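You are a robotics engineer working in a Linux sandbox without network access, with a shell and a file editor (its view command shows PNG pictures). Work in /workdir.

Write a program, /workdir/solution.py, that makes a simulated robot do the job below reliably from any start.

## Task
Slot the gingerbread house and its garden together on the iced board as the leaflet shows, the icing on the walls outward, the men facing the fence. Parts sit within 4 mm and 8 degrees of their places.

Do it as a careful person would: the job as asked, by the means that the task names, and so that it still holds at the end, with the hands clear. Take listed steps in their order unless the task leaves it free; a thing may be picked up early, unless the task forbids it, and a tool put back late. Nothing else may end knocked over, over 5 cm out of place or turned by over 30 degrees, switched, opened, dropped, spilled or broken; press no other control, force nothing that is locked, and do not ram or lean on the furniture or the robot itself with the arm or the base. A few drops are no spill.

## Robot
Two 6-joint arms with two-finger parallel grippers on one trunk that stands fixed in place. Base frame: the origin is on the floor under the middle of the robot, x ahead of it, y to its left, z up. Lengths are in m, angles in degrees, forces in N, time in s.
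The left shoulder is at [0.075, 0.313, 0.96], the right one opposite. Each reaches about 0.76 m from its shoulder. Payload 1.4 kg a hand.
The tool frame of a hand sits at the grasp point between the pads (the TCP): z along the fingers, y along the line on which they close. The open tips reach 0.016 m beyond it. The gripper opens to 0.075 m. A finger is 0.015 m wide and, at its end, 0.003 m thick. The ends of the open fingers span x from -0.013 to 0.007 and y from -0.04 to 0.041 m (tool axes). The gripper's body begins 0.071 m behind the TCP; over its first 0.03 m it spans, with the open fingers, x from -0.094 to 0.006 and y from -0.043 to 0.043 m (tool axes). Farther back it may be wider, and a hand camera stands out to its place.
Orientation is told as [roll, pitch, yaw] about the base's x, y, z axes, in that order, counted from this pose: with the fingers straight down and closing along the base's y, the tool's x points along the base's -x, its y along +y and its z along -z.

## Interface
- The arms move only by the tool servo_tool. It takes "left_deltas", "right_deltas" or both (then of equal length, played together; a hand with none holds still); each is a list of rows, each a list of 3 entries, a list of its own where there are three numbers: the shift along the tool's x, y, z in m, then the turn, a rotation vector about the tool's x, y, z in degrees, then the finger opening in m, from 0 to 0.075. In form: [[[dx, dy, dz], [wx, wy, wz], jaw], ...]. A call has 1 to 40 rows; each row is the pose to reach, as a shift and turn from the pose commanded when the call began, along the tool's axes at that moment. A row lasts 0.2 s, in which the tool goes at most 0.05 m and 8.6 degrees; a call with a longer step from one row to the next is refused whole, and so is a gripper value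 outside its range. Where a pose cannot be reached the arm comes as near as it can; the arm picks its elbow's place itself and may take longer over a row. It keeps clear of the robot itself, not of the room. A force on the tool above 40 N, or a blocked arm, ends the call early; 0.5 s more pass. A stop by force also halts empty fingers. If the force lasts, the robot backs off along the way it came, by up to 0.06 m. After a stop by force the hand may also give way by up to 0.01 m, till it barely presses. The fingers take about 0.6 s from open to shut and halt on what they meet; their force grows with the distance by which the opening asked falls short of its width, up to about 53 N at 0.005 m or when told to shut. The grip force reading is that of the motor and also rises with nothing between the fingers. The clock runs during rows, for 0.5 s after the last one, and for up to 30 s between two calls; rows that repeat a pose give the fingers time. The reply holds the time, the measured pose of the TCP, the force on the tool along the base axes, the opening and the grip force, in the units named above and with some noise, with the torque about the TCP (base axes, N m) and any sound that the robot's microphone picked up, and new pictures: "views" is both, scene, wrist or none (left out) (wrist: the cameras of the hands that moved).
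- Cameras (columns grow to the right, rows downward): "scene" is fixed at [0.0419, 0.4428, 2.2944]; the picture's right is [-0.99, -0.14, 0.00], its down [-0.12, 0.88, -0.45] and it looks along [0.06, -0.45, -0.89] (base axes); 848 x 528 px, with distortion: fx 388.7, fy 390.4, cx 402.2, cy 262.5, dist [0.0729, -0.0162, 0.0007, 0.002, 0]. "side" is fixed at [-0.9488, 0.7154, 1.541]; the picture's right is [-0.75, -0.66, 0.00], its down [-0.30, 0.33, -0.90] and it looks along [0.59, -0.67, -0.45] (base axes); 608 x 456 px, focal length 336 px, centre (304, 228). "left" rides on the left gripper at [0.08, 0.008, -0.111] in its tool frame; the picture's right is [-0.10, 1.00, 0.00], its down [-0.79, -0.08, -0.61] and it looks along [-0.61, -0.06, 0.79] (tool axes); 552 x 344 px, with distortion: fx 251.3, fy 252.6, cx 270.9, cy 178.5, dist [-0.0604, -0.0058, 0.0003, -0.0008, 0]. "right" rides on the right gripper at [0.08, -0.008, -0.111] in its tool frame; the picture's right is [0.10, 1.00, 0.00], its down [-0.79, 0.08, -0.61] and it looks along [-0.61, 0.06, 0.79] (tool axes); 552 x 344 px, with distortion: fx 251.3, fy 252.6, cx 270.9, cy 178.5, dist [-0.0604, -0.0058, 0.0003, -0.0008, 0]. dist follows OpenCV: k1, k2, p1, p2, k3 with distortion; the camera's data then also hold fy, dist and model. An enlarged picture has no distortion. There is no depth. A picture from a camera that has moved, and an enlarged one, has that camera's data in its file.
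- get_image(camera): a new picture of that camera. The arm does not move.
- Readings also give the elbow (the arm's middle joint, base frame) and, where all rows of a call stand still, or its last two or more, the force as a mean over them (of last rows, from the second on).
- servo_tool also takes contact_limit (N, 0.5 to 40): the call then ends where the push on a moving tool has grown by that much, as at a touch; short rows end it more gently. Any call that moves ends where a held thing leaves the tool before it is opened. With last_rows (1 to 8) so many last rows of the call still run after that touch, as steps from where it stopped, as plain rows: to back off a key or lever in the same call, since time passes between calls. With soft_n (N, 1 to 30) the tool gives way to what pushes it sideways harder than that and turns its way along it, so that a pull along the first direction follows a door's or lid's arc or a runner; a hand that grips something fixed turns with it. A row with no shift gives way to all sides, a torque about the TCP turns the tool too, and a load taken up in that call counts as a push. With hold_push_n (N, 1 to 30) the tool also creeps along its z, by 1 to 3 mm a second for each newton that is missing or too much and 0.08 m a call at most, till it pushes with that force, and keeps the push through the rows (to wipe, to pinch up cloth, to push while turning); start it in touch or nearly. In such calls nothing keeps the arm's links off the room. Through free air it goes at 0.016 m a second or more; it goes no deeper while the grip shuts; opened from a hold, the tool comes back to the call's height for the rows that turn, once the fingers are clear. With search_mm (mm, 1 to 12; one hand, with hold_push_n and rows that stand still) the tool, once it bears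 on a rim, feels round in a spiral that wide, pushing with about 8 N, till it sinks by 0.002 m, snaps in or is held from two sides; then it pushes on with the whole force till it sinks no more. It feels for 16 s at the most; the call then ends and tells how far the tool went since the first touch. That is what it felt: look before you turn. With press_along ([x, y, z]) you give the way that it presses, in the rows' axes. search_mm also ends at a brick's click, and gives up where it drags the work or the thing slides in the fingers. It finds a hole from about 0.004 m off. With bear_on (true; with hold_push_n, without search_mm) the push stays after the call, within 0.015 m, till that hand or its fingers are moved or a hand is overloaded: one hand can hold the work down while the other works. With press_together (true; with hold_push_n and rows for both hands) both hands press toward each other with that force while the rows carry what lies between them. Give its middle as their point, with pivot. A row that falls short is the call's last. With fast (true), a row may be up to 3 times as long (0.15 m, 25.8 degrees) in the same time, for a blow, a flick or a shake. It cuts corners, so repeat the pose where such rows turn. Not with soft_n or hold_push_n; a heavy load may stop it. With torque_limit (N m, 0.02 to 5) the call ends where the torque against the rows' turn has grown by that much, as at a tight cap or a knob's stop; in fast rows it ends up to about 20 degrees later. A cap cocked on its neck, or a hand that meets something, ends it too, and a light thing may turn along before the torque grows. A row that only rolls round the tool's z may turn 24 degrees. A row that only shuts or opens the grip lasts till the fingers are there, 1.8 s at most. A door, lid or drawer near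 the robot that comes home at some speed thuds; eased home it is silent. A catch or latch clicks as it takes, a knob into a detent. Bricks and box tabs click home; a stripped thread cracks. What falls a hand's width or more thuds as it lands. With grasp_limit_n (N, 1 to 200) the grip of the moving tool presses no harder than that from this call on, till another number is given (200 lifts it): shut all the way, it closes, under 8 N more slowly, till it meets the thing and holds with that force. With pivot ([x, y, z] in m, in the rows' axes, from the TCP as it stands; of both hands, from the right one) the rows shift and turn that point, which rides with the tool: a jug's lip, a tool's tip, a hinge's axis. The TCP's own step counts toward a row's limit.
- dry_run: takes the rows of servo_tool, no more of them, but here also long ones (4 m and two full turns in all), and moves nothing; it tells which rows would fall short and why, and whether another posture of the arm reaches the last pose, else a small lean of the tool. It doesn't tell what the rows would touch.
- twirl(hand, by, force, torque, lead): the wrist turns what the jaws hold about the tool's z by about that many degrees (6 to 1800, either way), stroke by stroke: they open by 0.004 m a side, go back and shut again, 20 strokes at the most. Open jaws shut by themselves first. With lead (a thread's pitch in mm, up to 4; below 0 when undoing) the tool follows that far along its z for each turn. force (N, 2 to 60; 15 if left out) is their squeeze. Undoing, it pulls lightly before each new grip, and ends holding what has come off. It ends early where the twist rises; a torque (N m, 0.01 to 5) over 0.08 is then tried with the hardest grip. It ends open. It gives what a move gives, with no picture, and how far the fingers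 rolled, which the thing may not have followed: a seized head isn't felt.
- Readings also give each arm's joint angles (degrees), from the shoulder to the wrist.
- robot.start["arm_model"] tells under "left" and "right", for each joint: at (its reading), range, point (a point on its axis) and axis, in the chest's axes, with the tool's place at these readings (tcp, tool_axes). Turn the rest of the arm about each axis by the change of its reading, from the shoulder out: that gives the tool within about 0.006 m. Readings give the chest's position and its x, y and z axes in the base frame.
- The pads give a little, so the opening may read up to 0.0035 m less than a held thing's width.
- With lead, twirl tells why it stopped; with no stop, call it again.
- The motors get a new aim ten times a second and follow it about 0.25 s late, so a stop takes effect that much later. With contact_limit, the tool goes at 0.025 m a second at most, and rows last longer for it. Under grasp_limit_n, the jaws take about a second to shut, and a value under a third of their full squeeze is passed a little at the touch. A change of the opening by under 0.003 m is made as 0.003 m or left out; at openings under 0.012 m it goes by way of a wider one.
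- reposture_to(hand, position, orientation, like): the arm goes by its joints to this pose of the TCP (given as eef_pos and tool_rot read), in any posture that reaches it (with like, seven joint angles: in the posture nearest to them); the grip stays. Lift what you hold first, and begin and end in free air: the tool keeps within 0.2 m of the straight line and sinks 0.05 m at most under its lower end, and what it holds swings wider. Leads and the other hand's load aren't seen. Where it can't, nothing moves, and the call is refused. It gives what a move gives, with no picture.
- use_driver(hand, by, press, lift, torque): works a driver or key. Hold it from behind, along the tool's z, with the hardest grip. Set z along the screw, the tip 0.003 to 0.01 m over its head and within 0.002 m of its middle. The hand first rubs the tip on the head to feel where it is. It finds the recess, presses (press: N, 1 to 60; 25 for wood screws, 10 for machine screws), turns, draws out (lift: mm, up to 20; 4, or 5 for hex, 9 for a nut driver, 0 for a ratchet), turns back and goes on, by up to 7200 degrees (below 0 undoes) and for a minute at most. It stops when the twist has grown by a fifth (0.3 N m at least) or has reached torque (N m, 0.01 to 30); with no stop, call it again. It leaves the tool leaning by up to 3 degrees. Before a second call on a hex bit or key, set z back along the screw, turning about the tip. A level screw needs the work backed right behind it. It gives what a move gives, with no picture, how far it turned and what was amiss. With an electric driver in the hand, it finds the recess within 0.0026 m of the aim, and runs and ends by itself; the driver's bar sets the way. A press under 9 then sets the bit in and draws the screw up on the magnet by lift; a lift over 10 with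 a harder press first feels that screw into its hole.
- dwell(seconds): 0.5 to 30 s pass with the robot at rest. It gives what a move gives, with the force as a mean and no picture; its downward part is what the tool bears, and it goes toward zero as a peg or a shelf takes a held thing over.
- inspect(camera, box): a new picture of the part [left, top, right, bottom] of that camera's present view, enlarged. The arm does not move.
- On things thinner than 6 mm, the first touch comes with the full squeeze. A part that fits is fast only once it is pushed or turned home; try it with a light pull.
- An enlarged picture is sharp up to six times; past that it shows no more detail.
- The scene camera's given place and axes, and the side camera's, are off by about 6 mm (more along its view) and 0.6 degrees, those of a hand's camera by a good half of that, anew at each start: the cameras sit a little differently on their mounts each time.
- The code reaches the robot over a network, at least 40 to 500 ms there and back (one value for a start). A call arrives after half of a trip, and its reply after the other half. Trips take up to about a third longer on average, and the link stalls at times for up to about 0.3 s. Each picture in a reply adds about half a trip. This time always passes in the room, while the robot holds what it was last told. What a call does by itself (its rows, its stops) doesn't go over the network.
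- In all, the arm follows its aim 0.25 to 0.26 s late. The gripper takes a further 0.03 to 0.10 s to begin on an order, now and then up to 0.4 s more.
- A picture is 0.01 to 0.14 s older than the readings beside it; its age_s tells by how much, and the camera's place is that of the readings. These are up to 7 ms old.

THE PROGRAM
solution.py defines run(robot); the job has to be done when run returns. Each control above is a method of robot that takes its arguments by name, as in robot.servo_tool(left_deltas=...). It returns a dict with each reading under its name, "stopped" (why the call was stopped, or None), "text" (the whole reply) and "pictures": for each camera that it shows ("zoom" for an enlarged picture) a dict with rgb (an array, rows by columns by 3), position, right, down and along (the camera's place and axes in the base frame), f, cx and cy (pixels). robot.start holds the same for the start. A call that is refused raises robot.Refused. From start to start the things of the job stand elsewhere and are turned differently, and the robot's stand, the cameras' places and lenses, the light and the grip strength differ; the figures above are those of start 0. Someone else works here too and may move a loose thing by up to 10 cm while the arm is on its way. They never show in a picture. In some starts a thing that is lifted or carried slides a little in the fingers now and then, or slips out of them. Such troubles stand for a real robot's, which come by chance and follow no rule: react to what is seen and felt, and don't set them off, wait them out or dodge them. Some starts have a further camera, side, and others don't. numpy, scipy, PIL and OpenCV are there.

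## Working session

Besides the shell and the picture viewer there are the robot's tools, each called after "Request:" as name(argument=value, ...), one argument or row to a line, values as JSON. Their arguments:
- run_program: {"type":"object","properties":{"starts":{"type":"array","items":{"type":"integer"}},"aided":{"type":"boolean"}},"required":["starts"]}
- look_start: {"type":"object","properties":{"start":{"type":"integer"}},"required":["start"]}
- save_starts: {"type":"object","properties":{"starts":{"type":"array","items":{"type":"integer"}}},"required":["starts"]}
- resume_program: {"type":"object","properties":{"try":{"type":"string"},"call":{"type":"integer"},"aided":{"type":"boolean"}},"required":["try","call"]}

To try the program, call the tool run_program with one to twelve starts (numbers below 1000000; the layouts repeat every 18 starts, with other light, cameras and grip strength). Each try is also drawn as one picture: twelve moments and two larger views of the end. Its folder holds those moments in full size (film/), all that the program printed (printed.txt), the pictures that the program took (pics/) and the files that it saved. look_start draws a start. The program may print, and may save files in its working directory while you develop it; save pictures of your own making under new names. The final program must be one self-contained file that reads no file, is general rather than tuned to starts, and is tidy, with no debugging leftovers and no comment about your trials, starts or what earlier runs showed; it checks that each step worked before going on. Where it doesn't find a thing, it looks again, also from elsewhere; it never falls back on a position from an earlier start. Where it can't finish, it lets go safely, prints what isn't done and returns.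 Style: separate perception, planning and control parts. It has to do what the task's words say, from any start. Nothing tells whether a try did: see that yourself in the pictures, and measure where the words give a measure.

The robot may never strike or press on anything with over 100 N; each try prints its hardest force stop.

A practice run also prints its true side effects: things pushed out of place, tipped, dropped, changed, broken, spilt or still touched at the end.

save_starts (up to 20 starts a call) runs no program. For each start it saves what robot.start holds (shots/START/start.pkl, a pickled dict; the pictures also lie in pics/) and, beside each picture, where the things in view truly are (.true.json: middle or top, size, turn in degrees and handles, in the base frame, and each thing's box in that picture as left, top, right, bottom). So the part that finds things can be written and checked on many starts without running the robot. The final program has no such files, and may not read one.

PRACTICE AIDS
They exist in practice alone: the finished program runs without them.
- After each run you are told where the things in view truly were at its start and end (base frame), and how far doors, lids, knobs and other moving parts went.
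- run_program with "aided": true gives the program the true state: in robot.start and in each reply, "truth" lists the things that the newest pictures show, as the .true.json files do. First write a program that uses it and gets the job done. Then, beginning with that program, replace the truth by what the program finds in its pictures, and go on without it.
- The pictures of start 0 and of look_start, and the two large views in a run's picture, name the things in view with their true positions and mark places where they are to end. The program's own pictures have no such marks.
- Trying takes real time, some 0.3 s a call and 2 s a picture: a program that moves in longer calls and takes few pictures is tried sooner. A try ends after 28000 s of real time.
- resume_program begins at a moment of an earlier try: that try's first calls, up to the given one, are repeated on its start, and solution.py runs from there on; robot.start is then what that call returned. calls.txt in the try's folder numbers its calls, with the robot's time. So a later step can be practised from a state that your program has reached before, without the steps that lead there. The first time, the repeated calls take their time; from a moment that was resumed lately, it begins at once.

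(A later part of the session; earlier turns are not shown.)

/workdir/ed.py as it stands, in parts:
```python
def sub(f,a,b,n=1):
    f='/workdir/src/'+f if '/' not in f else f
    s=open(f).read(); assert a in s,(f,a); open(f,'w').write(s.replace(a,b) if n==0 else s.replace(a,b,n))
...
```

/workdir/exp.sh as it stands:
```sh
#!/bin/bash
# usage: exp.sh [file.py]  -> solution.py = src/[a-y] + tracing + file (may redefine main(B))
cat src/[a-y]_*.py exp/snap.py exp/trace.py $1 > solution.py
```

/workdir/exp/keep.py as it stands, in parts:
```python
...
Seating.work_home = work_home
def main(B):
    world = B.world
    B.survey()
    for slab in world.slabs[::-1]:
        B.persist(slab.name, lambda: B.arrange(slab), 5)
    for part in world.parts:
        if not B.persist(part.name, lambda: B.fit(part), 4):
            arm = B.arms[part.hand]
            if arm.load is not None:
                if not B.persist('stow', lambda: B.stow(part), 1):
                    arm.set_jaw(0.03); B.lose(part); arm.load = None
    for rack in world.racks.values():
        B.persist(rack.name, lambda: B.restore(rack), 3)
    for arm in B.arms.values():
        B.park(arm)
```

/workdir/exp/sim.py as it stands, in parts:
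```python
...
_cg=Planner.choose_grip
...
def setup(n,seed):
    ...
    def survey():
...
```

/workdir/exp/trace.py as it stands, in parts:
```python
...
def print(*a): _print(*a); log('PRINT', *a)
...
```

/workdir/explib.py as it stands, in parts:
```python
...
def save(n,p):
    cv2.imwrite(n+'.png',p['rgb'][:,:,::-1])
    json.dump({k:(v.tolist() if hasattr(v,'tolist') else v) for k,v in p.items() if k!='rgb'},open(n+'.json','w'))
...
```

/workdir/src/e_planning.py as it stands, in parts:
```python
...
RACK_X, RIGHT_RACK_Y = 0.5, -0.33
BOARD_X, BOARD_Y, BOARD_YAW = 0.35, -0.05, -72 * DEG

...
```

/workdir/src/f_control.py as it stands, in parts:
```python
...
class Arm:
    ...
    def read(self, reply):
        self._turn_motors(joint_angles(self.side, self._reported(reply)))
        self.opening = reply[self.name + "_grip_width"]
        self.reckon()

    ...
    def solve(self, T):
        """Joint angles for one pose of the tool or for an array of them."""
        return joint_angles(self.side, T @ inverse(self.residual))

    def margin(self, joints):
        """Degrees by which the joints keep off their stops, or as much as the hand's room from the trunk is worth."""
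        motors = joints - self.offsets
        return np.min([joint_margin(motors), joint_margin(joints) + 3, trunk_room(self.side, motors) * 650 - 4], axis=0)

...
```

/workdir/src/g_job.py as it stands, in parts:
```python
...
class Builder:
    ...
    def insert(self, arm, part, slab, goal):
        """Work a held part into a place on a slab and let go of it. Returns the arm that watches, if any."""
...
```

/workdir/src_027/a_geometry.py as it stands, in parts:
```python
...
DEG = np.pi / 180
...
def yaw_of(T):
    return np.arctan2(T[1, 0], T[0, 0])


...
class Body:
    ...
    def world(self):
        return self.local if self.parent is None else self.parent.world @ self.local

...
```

```bash
cd /workdir && cat src/c_perception.py
```

```text
# ======================================================================================
# Perception
# ======================================================================================

def rising(value, low, high):
    return np.clip((value - low) / (high - low), 0, 1)


def colour_share(rgb, colour):
    """How much (0 to 1) white-balanced pixels look like a colour of the kit."""
    red, green, blue = (np.log(rgb[..., k] + 6) for k in range(3))
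    warm, yellow = red - green, green - blue
    if colour == GINGER:
        return rising(warm, 0.3, 0.46) * rising(yellow, 0.15, 0.35)
    if colour == RED:
        return rising(warm, 0.5, 0.8) * rising(-yellow, -0.35, -0.15)
    if colour == STRIPE:
        return rising(warm - 2 * np.maximum(yellow, 0), 0.13, 0.33)
    if colour == GREEN:
        return rising(-warm, 0.05, 0.3) * rising(yellow, 0.0, 0.2)
    if colour == WOOD:
        return rising(-warm, -0.3, -0.2) * rising(yellow, 0.1, 0.2)
    if colour == BLACK:
        return rising(-green, -np.log(110), -np.log(70)) * rising(-np.abs(red - blue), -0.5, -0.25)
    if colour == CANDY:
        return rising(-yellow, -0.24, -0.12) * rising(red, np.log(60), np.log(90)) * rising(warm, -0.2, -0.1)
    return rising(-np.abs(red - blue), -0.32, -0.18) * rising(green, np.log(80), np.log(120))


class Picture:
    """One image with its lens. `camera` is a frame with x to the right, y down and z along the view."""

    def __init__(self, data, camera, balance=(1.0, 1.0, 1.0)):
        self.camera = camera
        self.rgb = np.asarray(data["rgb"], np.float32) * np.asarray(balance, np.float32)
        self.height, self.width = self.rgb.shape[:2]
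        self.focal = np.array([data["f"], data.get("fy", data["f"])])
        self.centre = np.array([data["cx"], data["cy"]])
        self.dist = np.array(data.get("dist", np.zeros(5)))
        self.blocked = np.zeros((self.height, self.width), np.uint8)
        self._shares = {}

    @staticmethod
    def reported_pose(data):
        T = np.eye(4)
        T[:3, :3] = Rotation.from_matrix(np.array([data["right"], data["down"], data["along"]]).T).as_matrix()
        T[:3, 3] = data["position"]
        return T

    def pixels(self, local):
        """Pixels of points given in the camera's frame; far outside the picture if they are not in front."""
        flat = local[..., :2] / np.maximum(local[..., 2:], 1e-3)
        x, y = flat[..., 0], flat[..., 1]
        k1, k2, p1, p2, k3 = self.dist
        r = np.minimum(x * x + y * y, 2.5)
        gain = 1 + r * (k1 + r * (k2 + r * k3))
        bent = np.stack([x * gain + 2 * p1 * x * y + p2 * (r + 2 * x * x),
                         y * gain + 2 * p2 * x * y + p1 * (r + 2 * y * y)], -1)
        return np.where((r < 2.5)[..., None], self.centre + self.focal * bent, -1e4)

    def project(self, points):
        return self.pixels(apply(inverse(self.camera.world), points))

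    def shows(self, pixels, border=3):
        inside = ((pixels > border) & (pixels < np.array([self.width, self.height]) - border)).all(-1)
        columns, rows = np.moveaxis(np.where(inside[..., None], pixels, 0).astype(int), -1, 0)
        return inside & (self.blocked[rows, columns] == 0)

    def hides(self, points, scene):
        return hidden(self.camera.world[:3, 3], points, [body for body in scene if not self.camera.hangs_on(body)])

    def block(self, hand, opening):
        """Leave out what the gripper's body hides and, if their opening is given, what the fingers hide."""
        self.blocked[:] = 0
        front = FINGER_FRONT * MM
        outlines = [[(front, y * MM, z * MM) for y, z in ((-66, -59), (66, -59), (66, -100), (-66, -100))]]
        for side, shape in FINGERS.items() if opening is not None else ():
            face, pad = (prism.starts for prism in shape.prisms)
            outlines += [[(front, y + side * opening / 2, z) for y, z in face],
                         [(x, side * opening / 2, z) for x, z in pad]]
        for outline in outlines:
            ring = np.array(outline)
            dense = np.linspace(ring, np.roll(ring, -1, 0), 6, axis=1).reshape(-1, 3)
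            pixels = self.project(apply(hand.world, dense))
            cv2.fillPoly(self.blocked, [pixels[pixels[:, 0] > -1e4].astype(np.int32)], 1)
        width = 2 * int(self.focal[0] / 110) + 1
        self.blocked = cv2.dilate(self.blocked, np.ones((width, width), np.uint8))

    def sample(self, image, pixels):
        """Values of an image of this picture's size at a two-dimensional array of pixels."""
        return cv2.remap(image, (pixels - 0.5).astype(np.float32), None, cv2.INTER_LINEAR,
                         borderMode=cv2.BORDER_REPLICATE)

    def share(self, colour, blur=0.0):
        """A map of where a colour is; candy is where red and white are close together."""
        if (colour, blur) not in self._shares:
            if blur:
                image = cv2.GaussianBlur(self.share(colour), (0, 0), blur)
            elif colour == CANDY:
                red, white = (self.share(each, self.focal[0] / 90) for each in (STRIPE, WHITE))
                image = np.minimum(5 * red, 2.5 * white).clip(max=1)
            else:
                image = colour_share(self.rgb, colour).astype(np.float32)
            self._shares[colour, blur] = image
        return self._shares[colour, blur]


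class Contour:
    """The points of a body's edges that a picture should show, and the picture's edges found beside them.

    Distances in the picture count in `grain`s: a pixel, or half a millimetre on the body where that is more.
    """

    def __init__(self, picture, body, scene, spacing=4.0):
        self.picture, self.body = picture, body
        shape = body.shape
        to_camera = inverse(picture.camera.world) @ body.world
        eye = inverse(to_camera)[:3, 3]
        self.grain = max(1.0, 0.5 * MM * picture.focal[0] / max(np.linalg.norm(eye - shape.box.mean(0)), 0.05))
        view = unit(eye - shape.points)
        facing = np.c_[dot(view, shape.first), dot(view, shape.second)]
        slab = np.isin(shape.colours, (WHITE, WOOD))
        outline = (facing[:, 0] > 0) != (facing[:, 1] > 0)
        crease = (facing > 0.12).all(1) & (dot(shape.first, shape.second) < 0.8) & (shape.colours != CANDY)
        wanted = np.where(slab, (shape.first[:, 2] > 0.9) & (outline | shape.in_hole), outline | crease)

        local = apply(to_camera, shape.points)
        pixels = picture.pixels(local)
        tangent = (picture.pixels(local + shape.along @ to_camera[:3, :3].T * 1e-4) - pixels) / 1e-4
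        scale = np.linalg.norm(tangent, axis=1) / self.grain
        off_corner = np.where(shape.pitch < 2 * shape.to_corner, 1.5, 0.5)
        wanted &= picture.shows(pixels) & (shape.to_corner * scale > off_corner)
        walked = np.cumsum(shape.pitch * scale * wanted / np.where(slab & ~shape.in_hole, 2, 1)) // spacing
        index = np.flatnonzero(wanted & (np.diff(walked, prepend=-1) > 0))

        outward = unit(shape.first[index] + shape.second[index])
        lifted = apply(body.world, shape.points[index] + outward * 0.3 * MM)
        index = index[~picture.hides(lifted, scene)]

        self.points, self.colours = shape.points[index], shape.colours[index]
        self.slab, self.crease = slab[index], (crease & ~slab)[index]
        self.normals = unit(tangent[index][:, ::-1] * [1, -1])
        outward = np.where(self.slab[:, None], shape.second[index], shape.first[index] + shape.second[index])
        beside = picture.pixels(local[index] + outward @ to_camera[:3, :3].T * 1e-4) - pixels[index]
        self.normals *= np.where(dot(beside, self.normals) < 0, -1, 1)[:, None]
        self.found = pixels[index]
        self.strength = np.zeros(len(index))
        self.plain = np.zeros(len(index), bool)

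    def pixels(self):
        return self.picture.project(apply(self.body.world, self.points))

    def misfit(self):
        """Grains by which each found edge lies outside its point."""
        return dot(self.found - self.pixels(), self.normals) / self.grain

    def match(self, reach):
        """Look along each point's normal, up to `reach` grains, for the edge that looks like it."""
        if not len(self.points):
            return
        picture, pixels, reach = self.picture, self.pixels(), round(reach * self.grain)
        offsets = np.arange(-reach - 3, reach + 3.1, 0.5)
        line = pixels[:, None] + self.normals[:, None] * offsets[:, None]
        side = self.normals[:, None, ::-1] * [1, -1]
        profile = sum(picture.sample(picture.rgb, line + side * k) for k in (-1, 0, 1)) / 3
        change = (profile[:, 4:-8] + profile[:, 5:-7] - profile[:, 7:-5] - profile[:, 8:-4]) / 2
        inner, outer = profile[:, 2:-10], profile[:, 10:-2]
        offsets = offsets[6:-6]
        size = np.where(self.slab[:, None], np.maximum(change.mean(2), 0), np.linalg.norm(change, axis=2) / 1.7)
        likeness = np.zeros_like(size)
        for colour in np.unique(self.colours):
            rows = self.colours == colour
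            inside, outside = colour_share(inner[rows], colour), colour_share(outer[rows], colour)
            likeness[rows] = np.where(self.slab[rows, None], 0.4 + 0.6 * inside,
                                      np.where(self.crease[rows, None], 0.6 * inside * outside,
                                               inside * (1 - 0.6 * outside)))
            self.plain[rows] = np.minimum(inside, outside).min(1) > 0.5
        level = np.maximum(inner, outer).mean(2) + 25
        score = likeness * np.tanh(size / level / 0.2) * np.exp(-0.5 * (offsets / reach) ** 2)
        peak = np.zeros(size.shape, bool)
        peak[:, 1:-1] = (size[:, 1:-1] > size[:, :-2]) & (size[:, 1:-1] >= size[:, 2:]) & (size[:, 1:-1] > 3)
        score = np.where(peak & picture.shows(line[:, 6:-6], 1), score, 0)
        rows, best = np.arange(len(score)), np.clip(score.argmax(1), 1, len(offsets) - 2)
        before, at, after = (size[rows, best + k] for k in (-1, 0, 1))
        fine = np.clip(0.5 * (before - after) / np.minimum(before - 2 * at + after, -1e-6), -0.5, 0.5)
        self.found = pixels + self.normals * (offsets[best] + 0.5 * fine)[:, None]
        self.strength = rising(score[rows, best], 0.04, 0.4)

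    def tally(self):
        """How many points of the outline lie on an edge of the right look, and how many should. A miss counts
        for less where the body's own colour lies on both sides; loose candy without stripes does not count."""
        hits = ((self.strength > 0.1) & (np.abs(self.misfit()) < 1.3))[~self.crease]
        wanted = np.where(self.plain[~self.crease] & ~hits, 0.4, 1).sum()
        if hits.any() and self.colours[0] == CANDY and self.body.seat is None:
            inside = self.pixels() - 2 * self.grain * self.normals
            hits = hits * rising(self.picture.sample(self.picture.share(STRIPE), inside[None]).mean(), 0.04, 0.15)
        return np.array([hits.sum(), wanted])


def hidden(eye, points, scene):
    """Whether some body of the scene lies between the eye and each point."""
    covered = np.zeros(len(points), bool)
    for body in scene if len(points) else ():
        back = inverse(body.world)
        local_eye, local = apply(back, eye), apply(back, points)
        for prism in body.shape.prisms:
            covered |= prism.hides(local_eye, local)
    return covered


def set_poses(poses):
    for node, local in poses.items():
        node.local = local


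class Fit:
    """The poses of frames, each within its spread, at which the edges of bodies lie on the edges in pictures.

    `free` maps each frame that may move to its six standard deviations, in its own axes. The frames are expected
    where they are, and the fit begins there, unless `expected` and `start` give other poses. They stay unmoved.
    """

    def __init__(self, pictures, bodies, free, scene, start=(), expected=(), reaches=(8, 5, 3, 2)):
        self.free, before = list(free), {node: node.local for node in free}
        self.expected = before | dict(expected)
        self.stiffness = np.concatenate([np.maximum(free[node], 1e-7) ** -2.0 for node in self.free])
        set_poses(dict(start))
        for number, reach in enumerate(reaches):
            if number % 2 == 0:
                self.contours = [Contour(picture, body, scene) for picture in pictures for body in bodies]
            for contour in self.contours:
                contour.match(reach)
            for _ in range(3):
                self._step(reach / 4)
        self.tallies = {body: sum(each.tally() for each in self.contours if each.body is body) for body in bodies}
        self.poses, self.score = {node: node.local for node in free}, self.quality()
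        set_poses(before)

    def adopt(self, *nodes):
        set_poses({node: self.poses[node] for node in nodes or self.free})

    def quality(self, *bodies):
        """The share of the outline of these bodies, or of all, that lies on edges; less if little of it shows."""
        hits, points = sum(self.tallies[body] for body in bodies or self.tallies)
        return hits / (points + 5)

    def _step(self, tolerance):
        strain = np.concatenate([gap(self.expected[node], node.local) for node in self.free])
        matrix, vector = np.diag(self.stiffness), -self.stiffness * strain
        for contour in self.contours:
            if len(contour.points):
                misfit, slopes = contour.misfit(), self._slopes(contour)
                weights = contour.strength / (1 + (misfit / tolerance) ** 2) ** 2 / (2 * tolerance) ** 2
                matrix += slopes.T @ (slopes * weights[:, None])
                vector += slopes.T @ (weights * misfit)
        self.covariance = np.linalg.inv(matrix)
        for node, step in zip(self.free, (self.covariance @ vector).reshape(-1, 6)):
            node.local = node.local @ from_step(step)

    def _slopes(self, contour):
        """Grains that each point moves along its normal for a unit step of each free frame."""
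        camera = contour.picture.camera
        points = apply(contour.body.world, contour.points)
        local = apply(inverse(camera.world), points)
        pull = contour.normals * contour.picture.focal / local[:, 2:] / contour.grain
        pull = np.c_[pull, -dot(pull, local[:, :2]) / local[:, 2]] @ camera.world[:3, :3].T
        slopes = np.zeros((len(points), 6 * len(self.free)))
        for k, node in enumerate(self.free):
            sign = int(contour.body.hangs_on(node)) - int(camera.hangs_on(node))
            if sign:
                T = node.world
                slopes[:, 6 * k:6 * k + 6] = sign * np.c_[pull @ T[:3, :3],
                                                          np.cross(points - T[:3, 3], pull) @ T[:3, :3]]
        return slopes


def best_of(fits):
    return max(fits, key=lambda fit: fit.score, default=None)


def steps_to_poses(steps):
    T = np.zeros((len(steps), 4, 4))
    T[:, :3, :3], T[:, :3, 3], T[:, 3, 3] = Rotation.from_rotvec(steps[:, 3:]).as_matrix(), steps[:, :3], 1
    return T


class Search:
    """Rough places of a frame that carries bodies, found by trying many poses on blurred colour maps."""

    def __init__(self, picture, root, bodies, scene, count=160):
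        self.picture, self.root = picture, root
        eye = picture.camera.world[:3, 3]
        rows = []
        for body in bodies:
            shape, T = body.shape, body.world
            view = unit(apply(inverse(T), eye) - shape.points)
            slab = np.isin(shape.colours, (WHITE, WOOD))
            outline = (dot(view, shape.first) > 0) != (dot(view, shape.second) > 0)
            index = np.flatnonzero(np.where(slab, shape.first[:, 2] > 0.9, outline))[::3]
            across = unit(np.cross(shape.along[index], view[index]))
            across *= np.sign(dot(across, shape.first[index] + shape.second[index]))[:, None]
            outward = np.where(slab[index, None], shape.second[index], across) @ T[:3, :3].T
            points = apply(T, shape.points[index])
            free = ~picture.hides(points + outward * 0.5 * MM, scene)
            rows.append(np.c_[points, outward, shape.colours[index]][free])
        rows = np.vstack(rows)
        rows = rows[np.linspace(0, len(rows) - 1, min(count, len(rows))).astype(int)]
        back = inverse(root.world)
        self.points, self.outward = apply(back, rows[:, :3]), rows[:, 3:6] @ back[:3, :3].T
        self.colours = rows[:, 6].astype(int)
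        self.metres_per_pixel = np.linalg.norm(rows[:, :3] - eye, axis=1).mean() / picture.focal[0] if len(rows) else 1

    def score(self, to_camera, size):
        """For each pose of the root in the camera's frame, the mean step in colour across the outline."""
        picture, total = self.picture, 0
        blur = round(size / self.metres_per_pixel * 1.4) / 2
        to_camera = to_camera.astype(np.float32)
        for colour in np.unique(self.colours):
            rows = self.colours == colour
            pair = np.vstack([self.points[rows] + k * size * self.outward[rows] for k in (-1, 1)]).astype(np.float32)
            pixels = picture.pixels(pair @ to_camera[:, :3, :3].transpose(0, 2, 1) + to_camera[:, None, :3, 3])
            inside, outside = np.split(picture.sample(picture.share(colour, blur), pixels), 2, axis=1)
            total = total + ((inside - outside) * np.logical_and(*np.split(picture.shows(pixels), 2, axis=1))).sum(1)
        return total / max(len(self.points), 1)

    def scan(self, reach, turns, size, keep):
        """The best few distinct poses of the root within `reach` of where it is, turned about z by `turns`."""
        offsets = np.arange(-reach, reach + 1e-6, size)
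        x, y = (grid.ravel() for grid in np.meshgrid(offsets, offsets))
        steps = [np.c_[x, y, np.zeros((len(x), 3)), np.full(len(x), turn)] for turn in turns]
        seen = inverse(self.picture.camera.world) @ self.root.world
        scores = np.concatenate([self.score(seen @ steps_to_poses(step), size) for step in steps])
        steps, best = np.vstack(steps), []
        while len(best) < keep and scores.max() > 0:
            best.append(steps[scores.argmax()])
            off = steps - best[-1]
            scores[(np.hypot(off[:, 0], off[:, 1]) < 3.1 * size) & (np.abs(wrap(off[:, 5])) < 25 * DEG)] = 0
        return [self.root.local @ T for T in steps_to_poses(np.reshape(best, (-1, 6)))]

    def refine(self, free, sizes):
        """Poses of the frames in `free`, each within its spread, with the best score nearby. Sizes are in mm."""
        nodes, scale = list(free), np.concatenate(list(free.values()))
        camera, random = self.picture.camera, np.random.default_rng(0)
        mean, cloud = np.zeros(len(scale)), np.eye(len(scale))
        for size in np.repeat(sizes, 3) * MM:
            trials = np.vstack([mean, mean + random.standard_normal((300, len(cloud))) @ cloud])
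            root, eye = self.root.world, camera.world
            for node, steps in zip(nodes, np.split(trials * scale, len(nodes), axis=1)):
                change = node.world @ steps_to_poses(steps) @ inverse(node.world)
                root = change @ root if self.root.hangs_on(node) else root
                eye = change @ eye if camera.hangs_on(node) else eye
            scores = self.score(np.linalg.inv(eye) @ root, size) - 0.002 * dot(trials, trials)
            elite = trials[np.argsort(-scores)[:25]]
            cloud = (elite - (0.6 * elite.mean(0) + 0.4 * mean)) * 1.1 / np.sqrt(len(elite))
            mean = elite.mean(0)
        return {node: node.local @ from_step(step) for node, step in zip(nodes, np.split(mean * scale, len(nodes)))}
```

```bash
cd /workdir && python - <<'E'
from ed import *
sub('src/e_planning.py','BOARD_X, BOARD_Y, BOARD_YAW = 0.35,','BOARD_X, BOARD_Y, BOARD_YAW = 0.368,')
s=open('exp/keep.py').read()
open('exp/keep.py','w').write(s[s.index('def main'):])
E
./exp.sh exp/keep.py && python /tmp/t.py 2>&1 | tail -2; timeout 500 python exp/sim.py 2,5 1 | tail -8
```

```text
AttributeError: 'R' object has no attribute 'servo_tool'
t 0 calls 2 real 2 cpu 3 fitted: 0000000000000000
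layout 2
ridge stick: no grip reaches it
  board          h ['l(-70,-68)t0 6/6'] room 3 marg 11 miss 0 2s
door gable: no grip reaches it
window gable: no grip reaches it
layout 5
  ridge stick    head -1 score 7 lean 0 open 36 room 14 marg 6 miss 0 face 88 vis 84 slants 1 smarg 43 sroom -6 2s
  board          h ['l(-40,40)t-30 9/9'] room 33 marg 18 miss 0 3s
```

```bash
cd /workdir && cat exp/sim.py; V=1 timeout 500 python exp/sim.py 2 1 | tail -40
```

```text
"offline planning harness: perfect perception, exact motion"
import sys,os; sys.path.insert(0,'/workdir'); os.chdir('/workdir')
from lib import *
import time
np.set_printoptions(precision=1,suppress=True,linewidth=200)
def layout(n):
    T={}
    for f in glob.glob(f'shots/{n}/pics/*.true.json'):
        d=json.load(open(f)); d=d if isinstance(d,list) else d.get('things',d)
        for t in d: T[(t['name'],tuple(t['centre']))]=t
    return lambda nm:[t for (k,_),t in sorted(T.items(),key=lambda kv:-kv[0][1][1]) if k==nm]
V=int(os.environ.get('V',0)); S={}
def note(k,v,f=min): S['cur'][k]=f(S['cur'].get(k,v),v)
def follow(self,path):
    P=S['B'].planner; pts=P.hand_points(self); T=tool_pose(self.side,np.array(path))
    skip=[self.tool,self.load]+([] if S['travel'] else S['B'].world.slabs+[p for p in S['B'].world.parts if p is S.get('part') or self.load is not None])
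    r=P.room(apply(T,pts),skip).min()*1e3
    if S['travel']: note('room',r)
    note('marg',joint_margin(np.array(path)-self.offsets).min()); S['rows']+=len(path)+3
    self.motors=path[-1]-self.offsets; self.opening=self.jaw if self.jaw else self.opening; self.reckon(); return np.zeros(6)
Arm.follow=follow
def set_jaw(self,o,s=0): self.jaw=min(o,WIDE_OPEN); self.opening=self.jaw
Arm.set_jaw=set_jaw
def pinch(self,w,s=0): self.jaw=0; self.opening=w
Arm.pinch=pinch
_line=Arm.line
def line(self,*g,**k):
    r=_line(self,*g,**k); note('miss',np.linalg.norm(gap(g[-1],self.tool.world)[:3])*1e3,max); return r
Arm.line=line
def work_home(self): self.arm.line(self.tool(0)); return True
Seating.work_home=work_home
_move=Builder.move
def move(self,arm,j):
    arm.back_out(); S['travel']=True
    try: _move(self,arm,j)
    finally: S['travel']=False
Builder.move=move
for nm in('locate','align','track','picture'): setattr(Eyes,nm,lambda *a,**k:True)
Arm.rest=Eyes.examine=Eyes.refit_seated=Eyes.refit_loose=lambda *a,**k:True
_cg=Planner.choose_grip
def cg(self,arm,part,goals):
    r=_cg(self,arm,part,goals); S['part']=part
    if r: S['cur']['head']=yaw_of(r[2]@r[1]@FINGERS_DOWN)/DEG; S['cur']['score']=r[0]; S['cur']['lean']=np.arcsin(r[1][2,0])/DEG; S['cur']['open']=r[3]/MM
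    return r
Planner.choose_grip=cg
_ch=Planner.choose_handle
def ch(self,slab,st):
    r=_ch(self,slab,st); S['cur'].setdefault('h',[]).append('%s(%.0f,%.0f)t%.0f %d/%d'%(r[0].name[0],*r[1][:2,3]*1e3,np.arcsin(r[1][2,0])/DEG,r[4],len(st))); return r
Planner.choose_handle=ch
_cs=Planner.choose_slant
def cs(self,st,att):
    r=_cs(self,st,att); S['cur']['slants']=len({id(_cs(self,st,k)) for k in range(8)}); T=st.slanted(r,st.part.kind.entry)
    S['cur']['smarg']=st.arm.margin(st.arm.solve(T)); S['cur']['sroom']=self.room(apply(T,self.hand_points(st.arm)),[st.part,st.slab,*self.hands,*st.part.rests_on]).min()*1e3; return r
Planner.choose_slant=cs
_w=Builder.watch
def watch(self,arm,part,later):
    w=_w(self,arm,part,later)
    if w is None: S['cur']['NOWATCH']=1; return w
    eye=w.camera.world[:3,3]; pts=apply(part.world,part.shape.sparse); lens=self.eyes.latest[w]
    S['cur']['face']=abs(unit(pts.mean(0)-eye)@arm.tool.world[:3,1])*100
    sc=[b for b in self.world.scene() if b is not part and b is not w.tool]
    S['cur']['vis']=(lens.shows(lens.project(pts))&~hidden(eye,pts,sc)).mean()*100
    return w
Builder.watch=watch
_p=Builder.persist
def persist(self,what,step,tries):
    old=S['cur']; S['cur']=c={}; t=time.process_time(); r=_p(self,what,step,1); S['cur']=old
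    bad=not r or c.get('room',9)<3 or c.get('marg',9)<2.9 or c.get('miss',0)>2 or 'NOWATCH' in c or c.get('vis',99)<40 or c.get('score',9)<3 or c.get('smarg',9)<3 or c.get('sroom',9)<1
    if c and(V or bad or 'h' in c): print('  %-13s'%what,'' if r else 'FAILED',' '.join('%s %s'%(k,v if k=='h' else '%.0f'%v) for k,v in c.items()),'%.0fs'%(time.process_time()-t))
    if not r:
        for p in self.world.parts:
            if p.name==what: p.parent,p.local,p.seat=self.world.board,p.goal,p.goal; self.arms[p.hand].load=None
    return True
Builder.persist=persist
STICKS={2:(.22,.0,60),3:(.27,-.05,100),5:(.28,-.05,80),7:(.29,-.05,120),8:(.37,0,90),16:(.28,.05,70),17:(.34,-.05,100)}
def setup(n,seed):
    class R: start=pickle.load(open(f'shots/{n}/start.pkl','rb'))
    B=S['B']=Builder(R()); W=B.world; g=layout(n); rnd=np.random.default_rng(seed*100+n); S.update(cur={},travel=False,rows=0)
    def survey():
        for arm in B.arms.values():
            arm.offsets=rnd.normal(0,2.5*DEG,6)*(seed>0); arm.reckon(); p=B.eyes.latest[arm]=Picture(R.start['pictures'][arm.name],arm.camera); p.block(arm.tool,0.075)
        for slab,nm in zip(W.slabs,('iced cake board','door gable','window gable')):
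            t=g(nm)[0]; slab.local=pose(*t['centre'][:2],W.table+slab.height,t['yaw']*DEG)
            for b in W.group(slab): b.found=True
        for p,t in zip(W.parts[5:7],g('gingerbread roof')):
            p.local=pose(*t['centre'][:2],t['centre'][2]-.0115,t['yaw']*DEG,t['tilt']*DEG); p.found=True; p.hang_on(W.support(p.world[:3,3]))
        p=W.parts[7]; p.found=True
        if n in STICKS: p.local=pose(*STICKS[n][:2],W.table+.006,STICKS[n][2]*DEG)
        else: p.parent=W.racks['right']; p.local=p.home if n not in(4,6,12) else placed(-60,-87,6,10)
        W.note_extent()
    B.survey=survey; return B
if __name__=='__main__':
    seed=int(sys.argv[2]) if len(sys.argv)>2 else 0
    for n in (range(18) if sys.argv[1]=='all' else map(int,sys.argv[1].split(','))):
        print('layout',n,flush=True); B=setup(n,seed); B.build()
layout 2
ridge stick: no grip reaches it
  board          h ['l(-70,-68)t0 6/6'] room 3 marg 11 miss 0 2s
door gable: no grip reaches it
window gable: no grip reaches it
  left wall      head 18 score 7 lean -15 open 31 room 10 marg 14 miss 0 slants 1 smarg 33 sroom 23 face 81 vis 89 1s
  right wall     head 18 score 6 lean -15 open 31 room 10 marg 14 miss 0 slants 1 smarg 27 sroom 22 face 86 vis 88 1s
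  door           head -162 score 8 lean 25 open 31 room 3 marg 14 miss 0 slants 2 smarg 19 sroom 3 face 70 vis 78 14s
  left roof      head 6 score 15 lean 0 open 44 room 21 marg 15 miss 0 slants 1 smarg 44 sroom 2 face 98 vis 79 2s
  right roof     head -72 score 11 lean 25 open 44 room 11 marg 14 miss 0 face 83 vis 64 slants 1 smarg 18 sroom 2 2s
  ridge stick    room 37 marg 16 1s
  short tree     head -72 score 11 lean -30 open 31 room 18 marg 15 miss 0 face 82 vis 65 slants 4 smarg 37 sroom 23 5s
  tall tree      head 18 score 6 lean -30 open 31 room 18 marg 14 miss 0 slants 1 smarg 18 sroom 33 face 90 vis 89 2s
  left man       head -72 score 11 lean -25 open 31 room 18 marg 14 miss 0 face 88 vis 79 slants 3 smarg 36 sroom 24 3s
  right man      head -72 score 15 lean 0 open 31 room 8 marg 12 miss 0 face 84 vis 81 slants 4 smarg 12 sroom 14 3s
  left fence     head -72 score 14 lean 0 open 31 room 18 marg 16 miss 0 face 77 vis 80 slants 2 smarg 36 sroom 20 2s
  right fence    head 108 score 15 lean 0 open 31 room 18 marg 14 miss 0 face 67 vis 78 slants 2 smarg 30 sroom 24 2s
  left post      head -102 score 15 lean 0 open 36 room 17 marg 13 miss 0 face 84 vis 60 slants 6 smarg 45 sroom 13 2s
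  right post     head 123 score 15 lean 0 open 36 room 17 marg 3 miss 0 face 89 vis 61 slants 4 smarg 39 sroom 13 2s
```

```bash
cd /workdir && cat > /tmp/a.py <<'E'
import sys; sys.path.insert(0,'exp'); sys.argv=['x']
exec(open('exp/sim.py').read().split("if __name__")[0])
for seed in range(6):
    B=setup(2,seed); B.survey(); W=B.world; P=B.planner; p=W.parts[7]
    for arm in B.arms.values():
        picks=p.world@p.kind.grips
        m=arm.margin(arm.solve(picks)); k=m.argmax()
        r=_cg(P,arm,p,W.racks['right'].world@p.home@p.kind.turns)
        r2=_cg(P,arm,p,W.board.world@p.goal@p.kind.turns)
        print(seed,arm.name,'%.1f'%m.max(),(m>2).sum(), r and '%.1f'%r[0], r2 and '%.1f'%r2[0], 'board',W.board.world[:2,3]*1e3,yaw_of(W.board.world)/DEG)
E
python /tmp/a.py; ls shots | tr '\n' ' '
```

```text
0 left 23.0 19 None -4.8 board [404.  38.] -85.0
0 right 12.5 16 None None board [404.  38.] -85.0
1 left 25.5 65 None 7.4 board [404.  38.] -85.0
1 right 9.6 9 None None board [404.  38.] -85.0
2 left 13.5 12 None -0.3 board [404.  38.] -85.0
2 right 20.8 29 None None board [404.  38.] -85.0
3 left 1.3 0 None None board [404.  38.] -85.0
3 right 17.7 30 None None board [404.  38.] -85.0
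4 left -4.0 0 None None board [404.  38.] -85.0
4 right 13.3 13 None None board [404.  38.] -85.0
5 left 18.1 12 None None board [404.  38.] -85.0
5 right 0.6 0 None None board [404.  38.] -85.0
0 1 10 11 12 13 14 15 16 17 2 3 4 5 6 7 8 9 
```

```bash
cd /workdir && ls shots/2/pics; python - <<'E'
from PIL import Image
import glob
fs=[f for f in sorted(glob.glob('/workdir/shots/2/pics/*.png'))]
ims=[Image.open(f) for f in fs if 'scene' in f or 'right' in f]
W=sum(i.width for i in ims); H=max(i.height for i in ims)
o=Image.new('RGB',(W,H)); x=0
for i in ims: o.paste(i,(x,0)); x+=i.width
o.save('/workdir/v/a.png')
E
```

```text
000_left.json
000_left.png
000_left.true.json
000_right.json
000_right.png
000_right.true.json
000_scene.json
000_scene.png
000_scene.true.json
000_side.json
000_side.png
000_side.true.json
```

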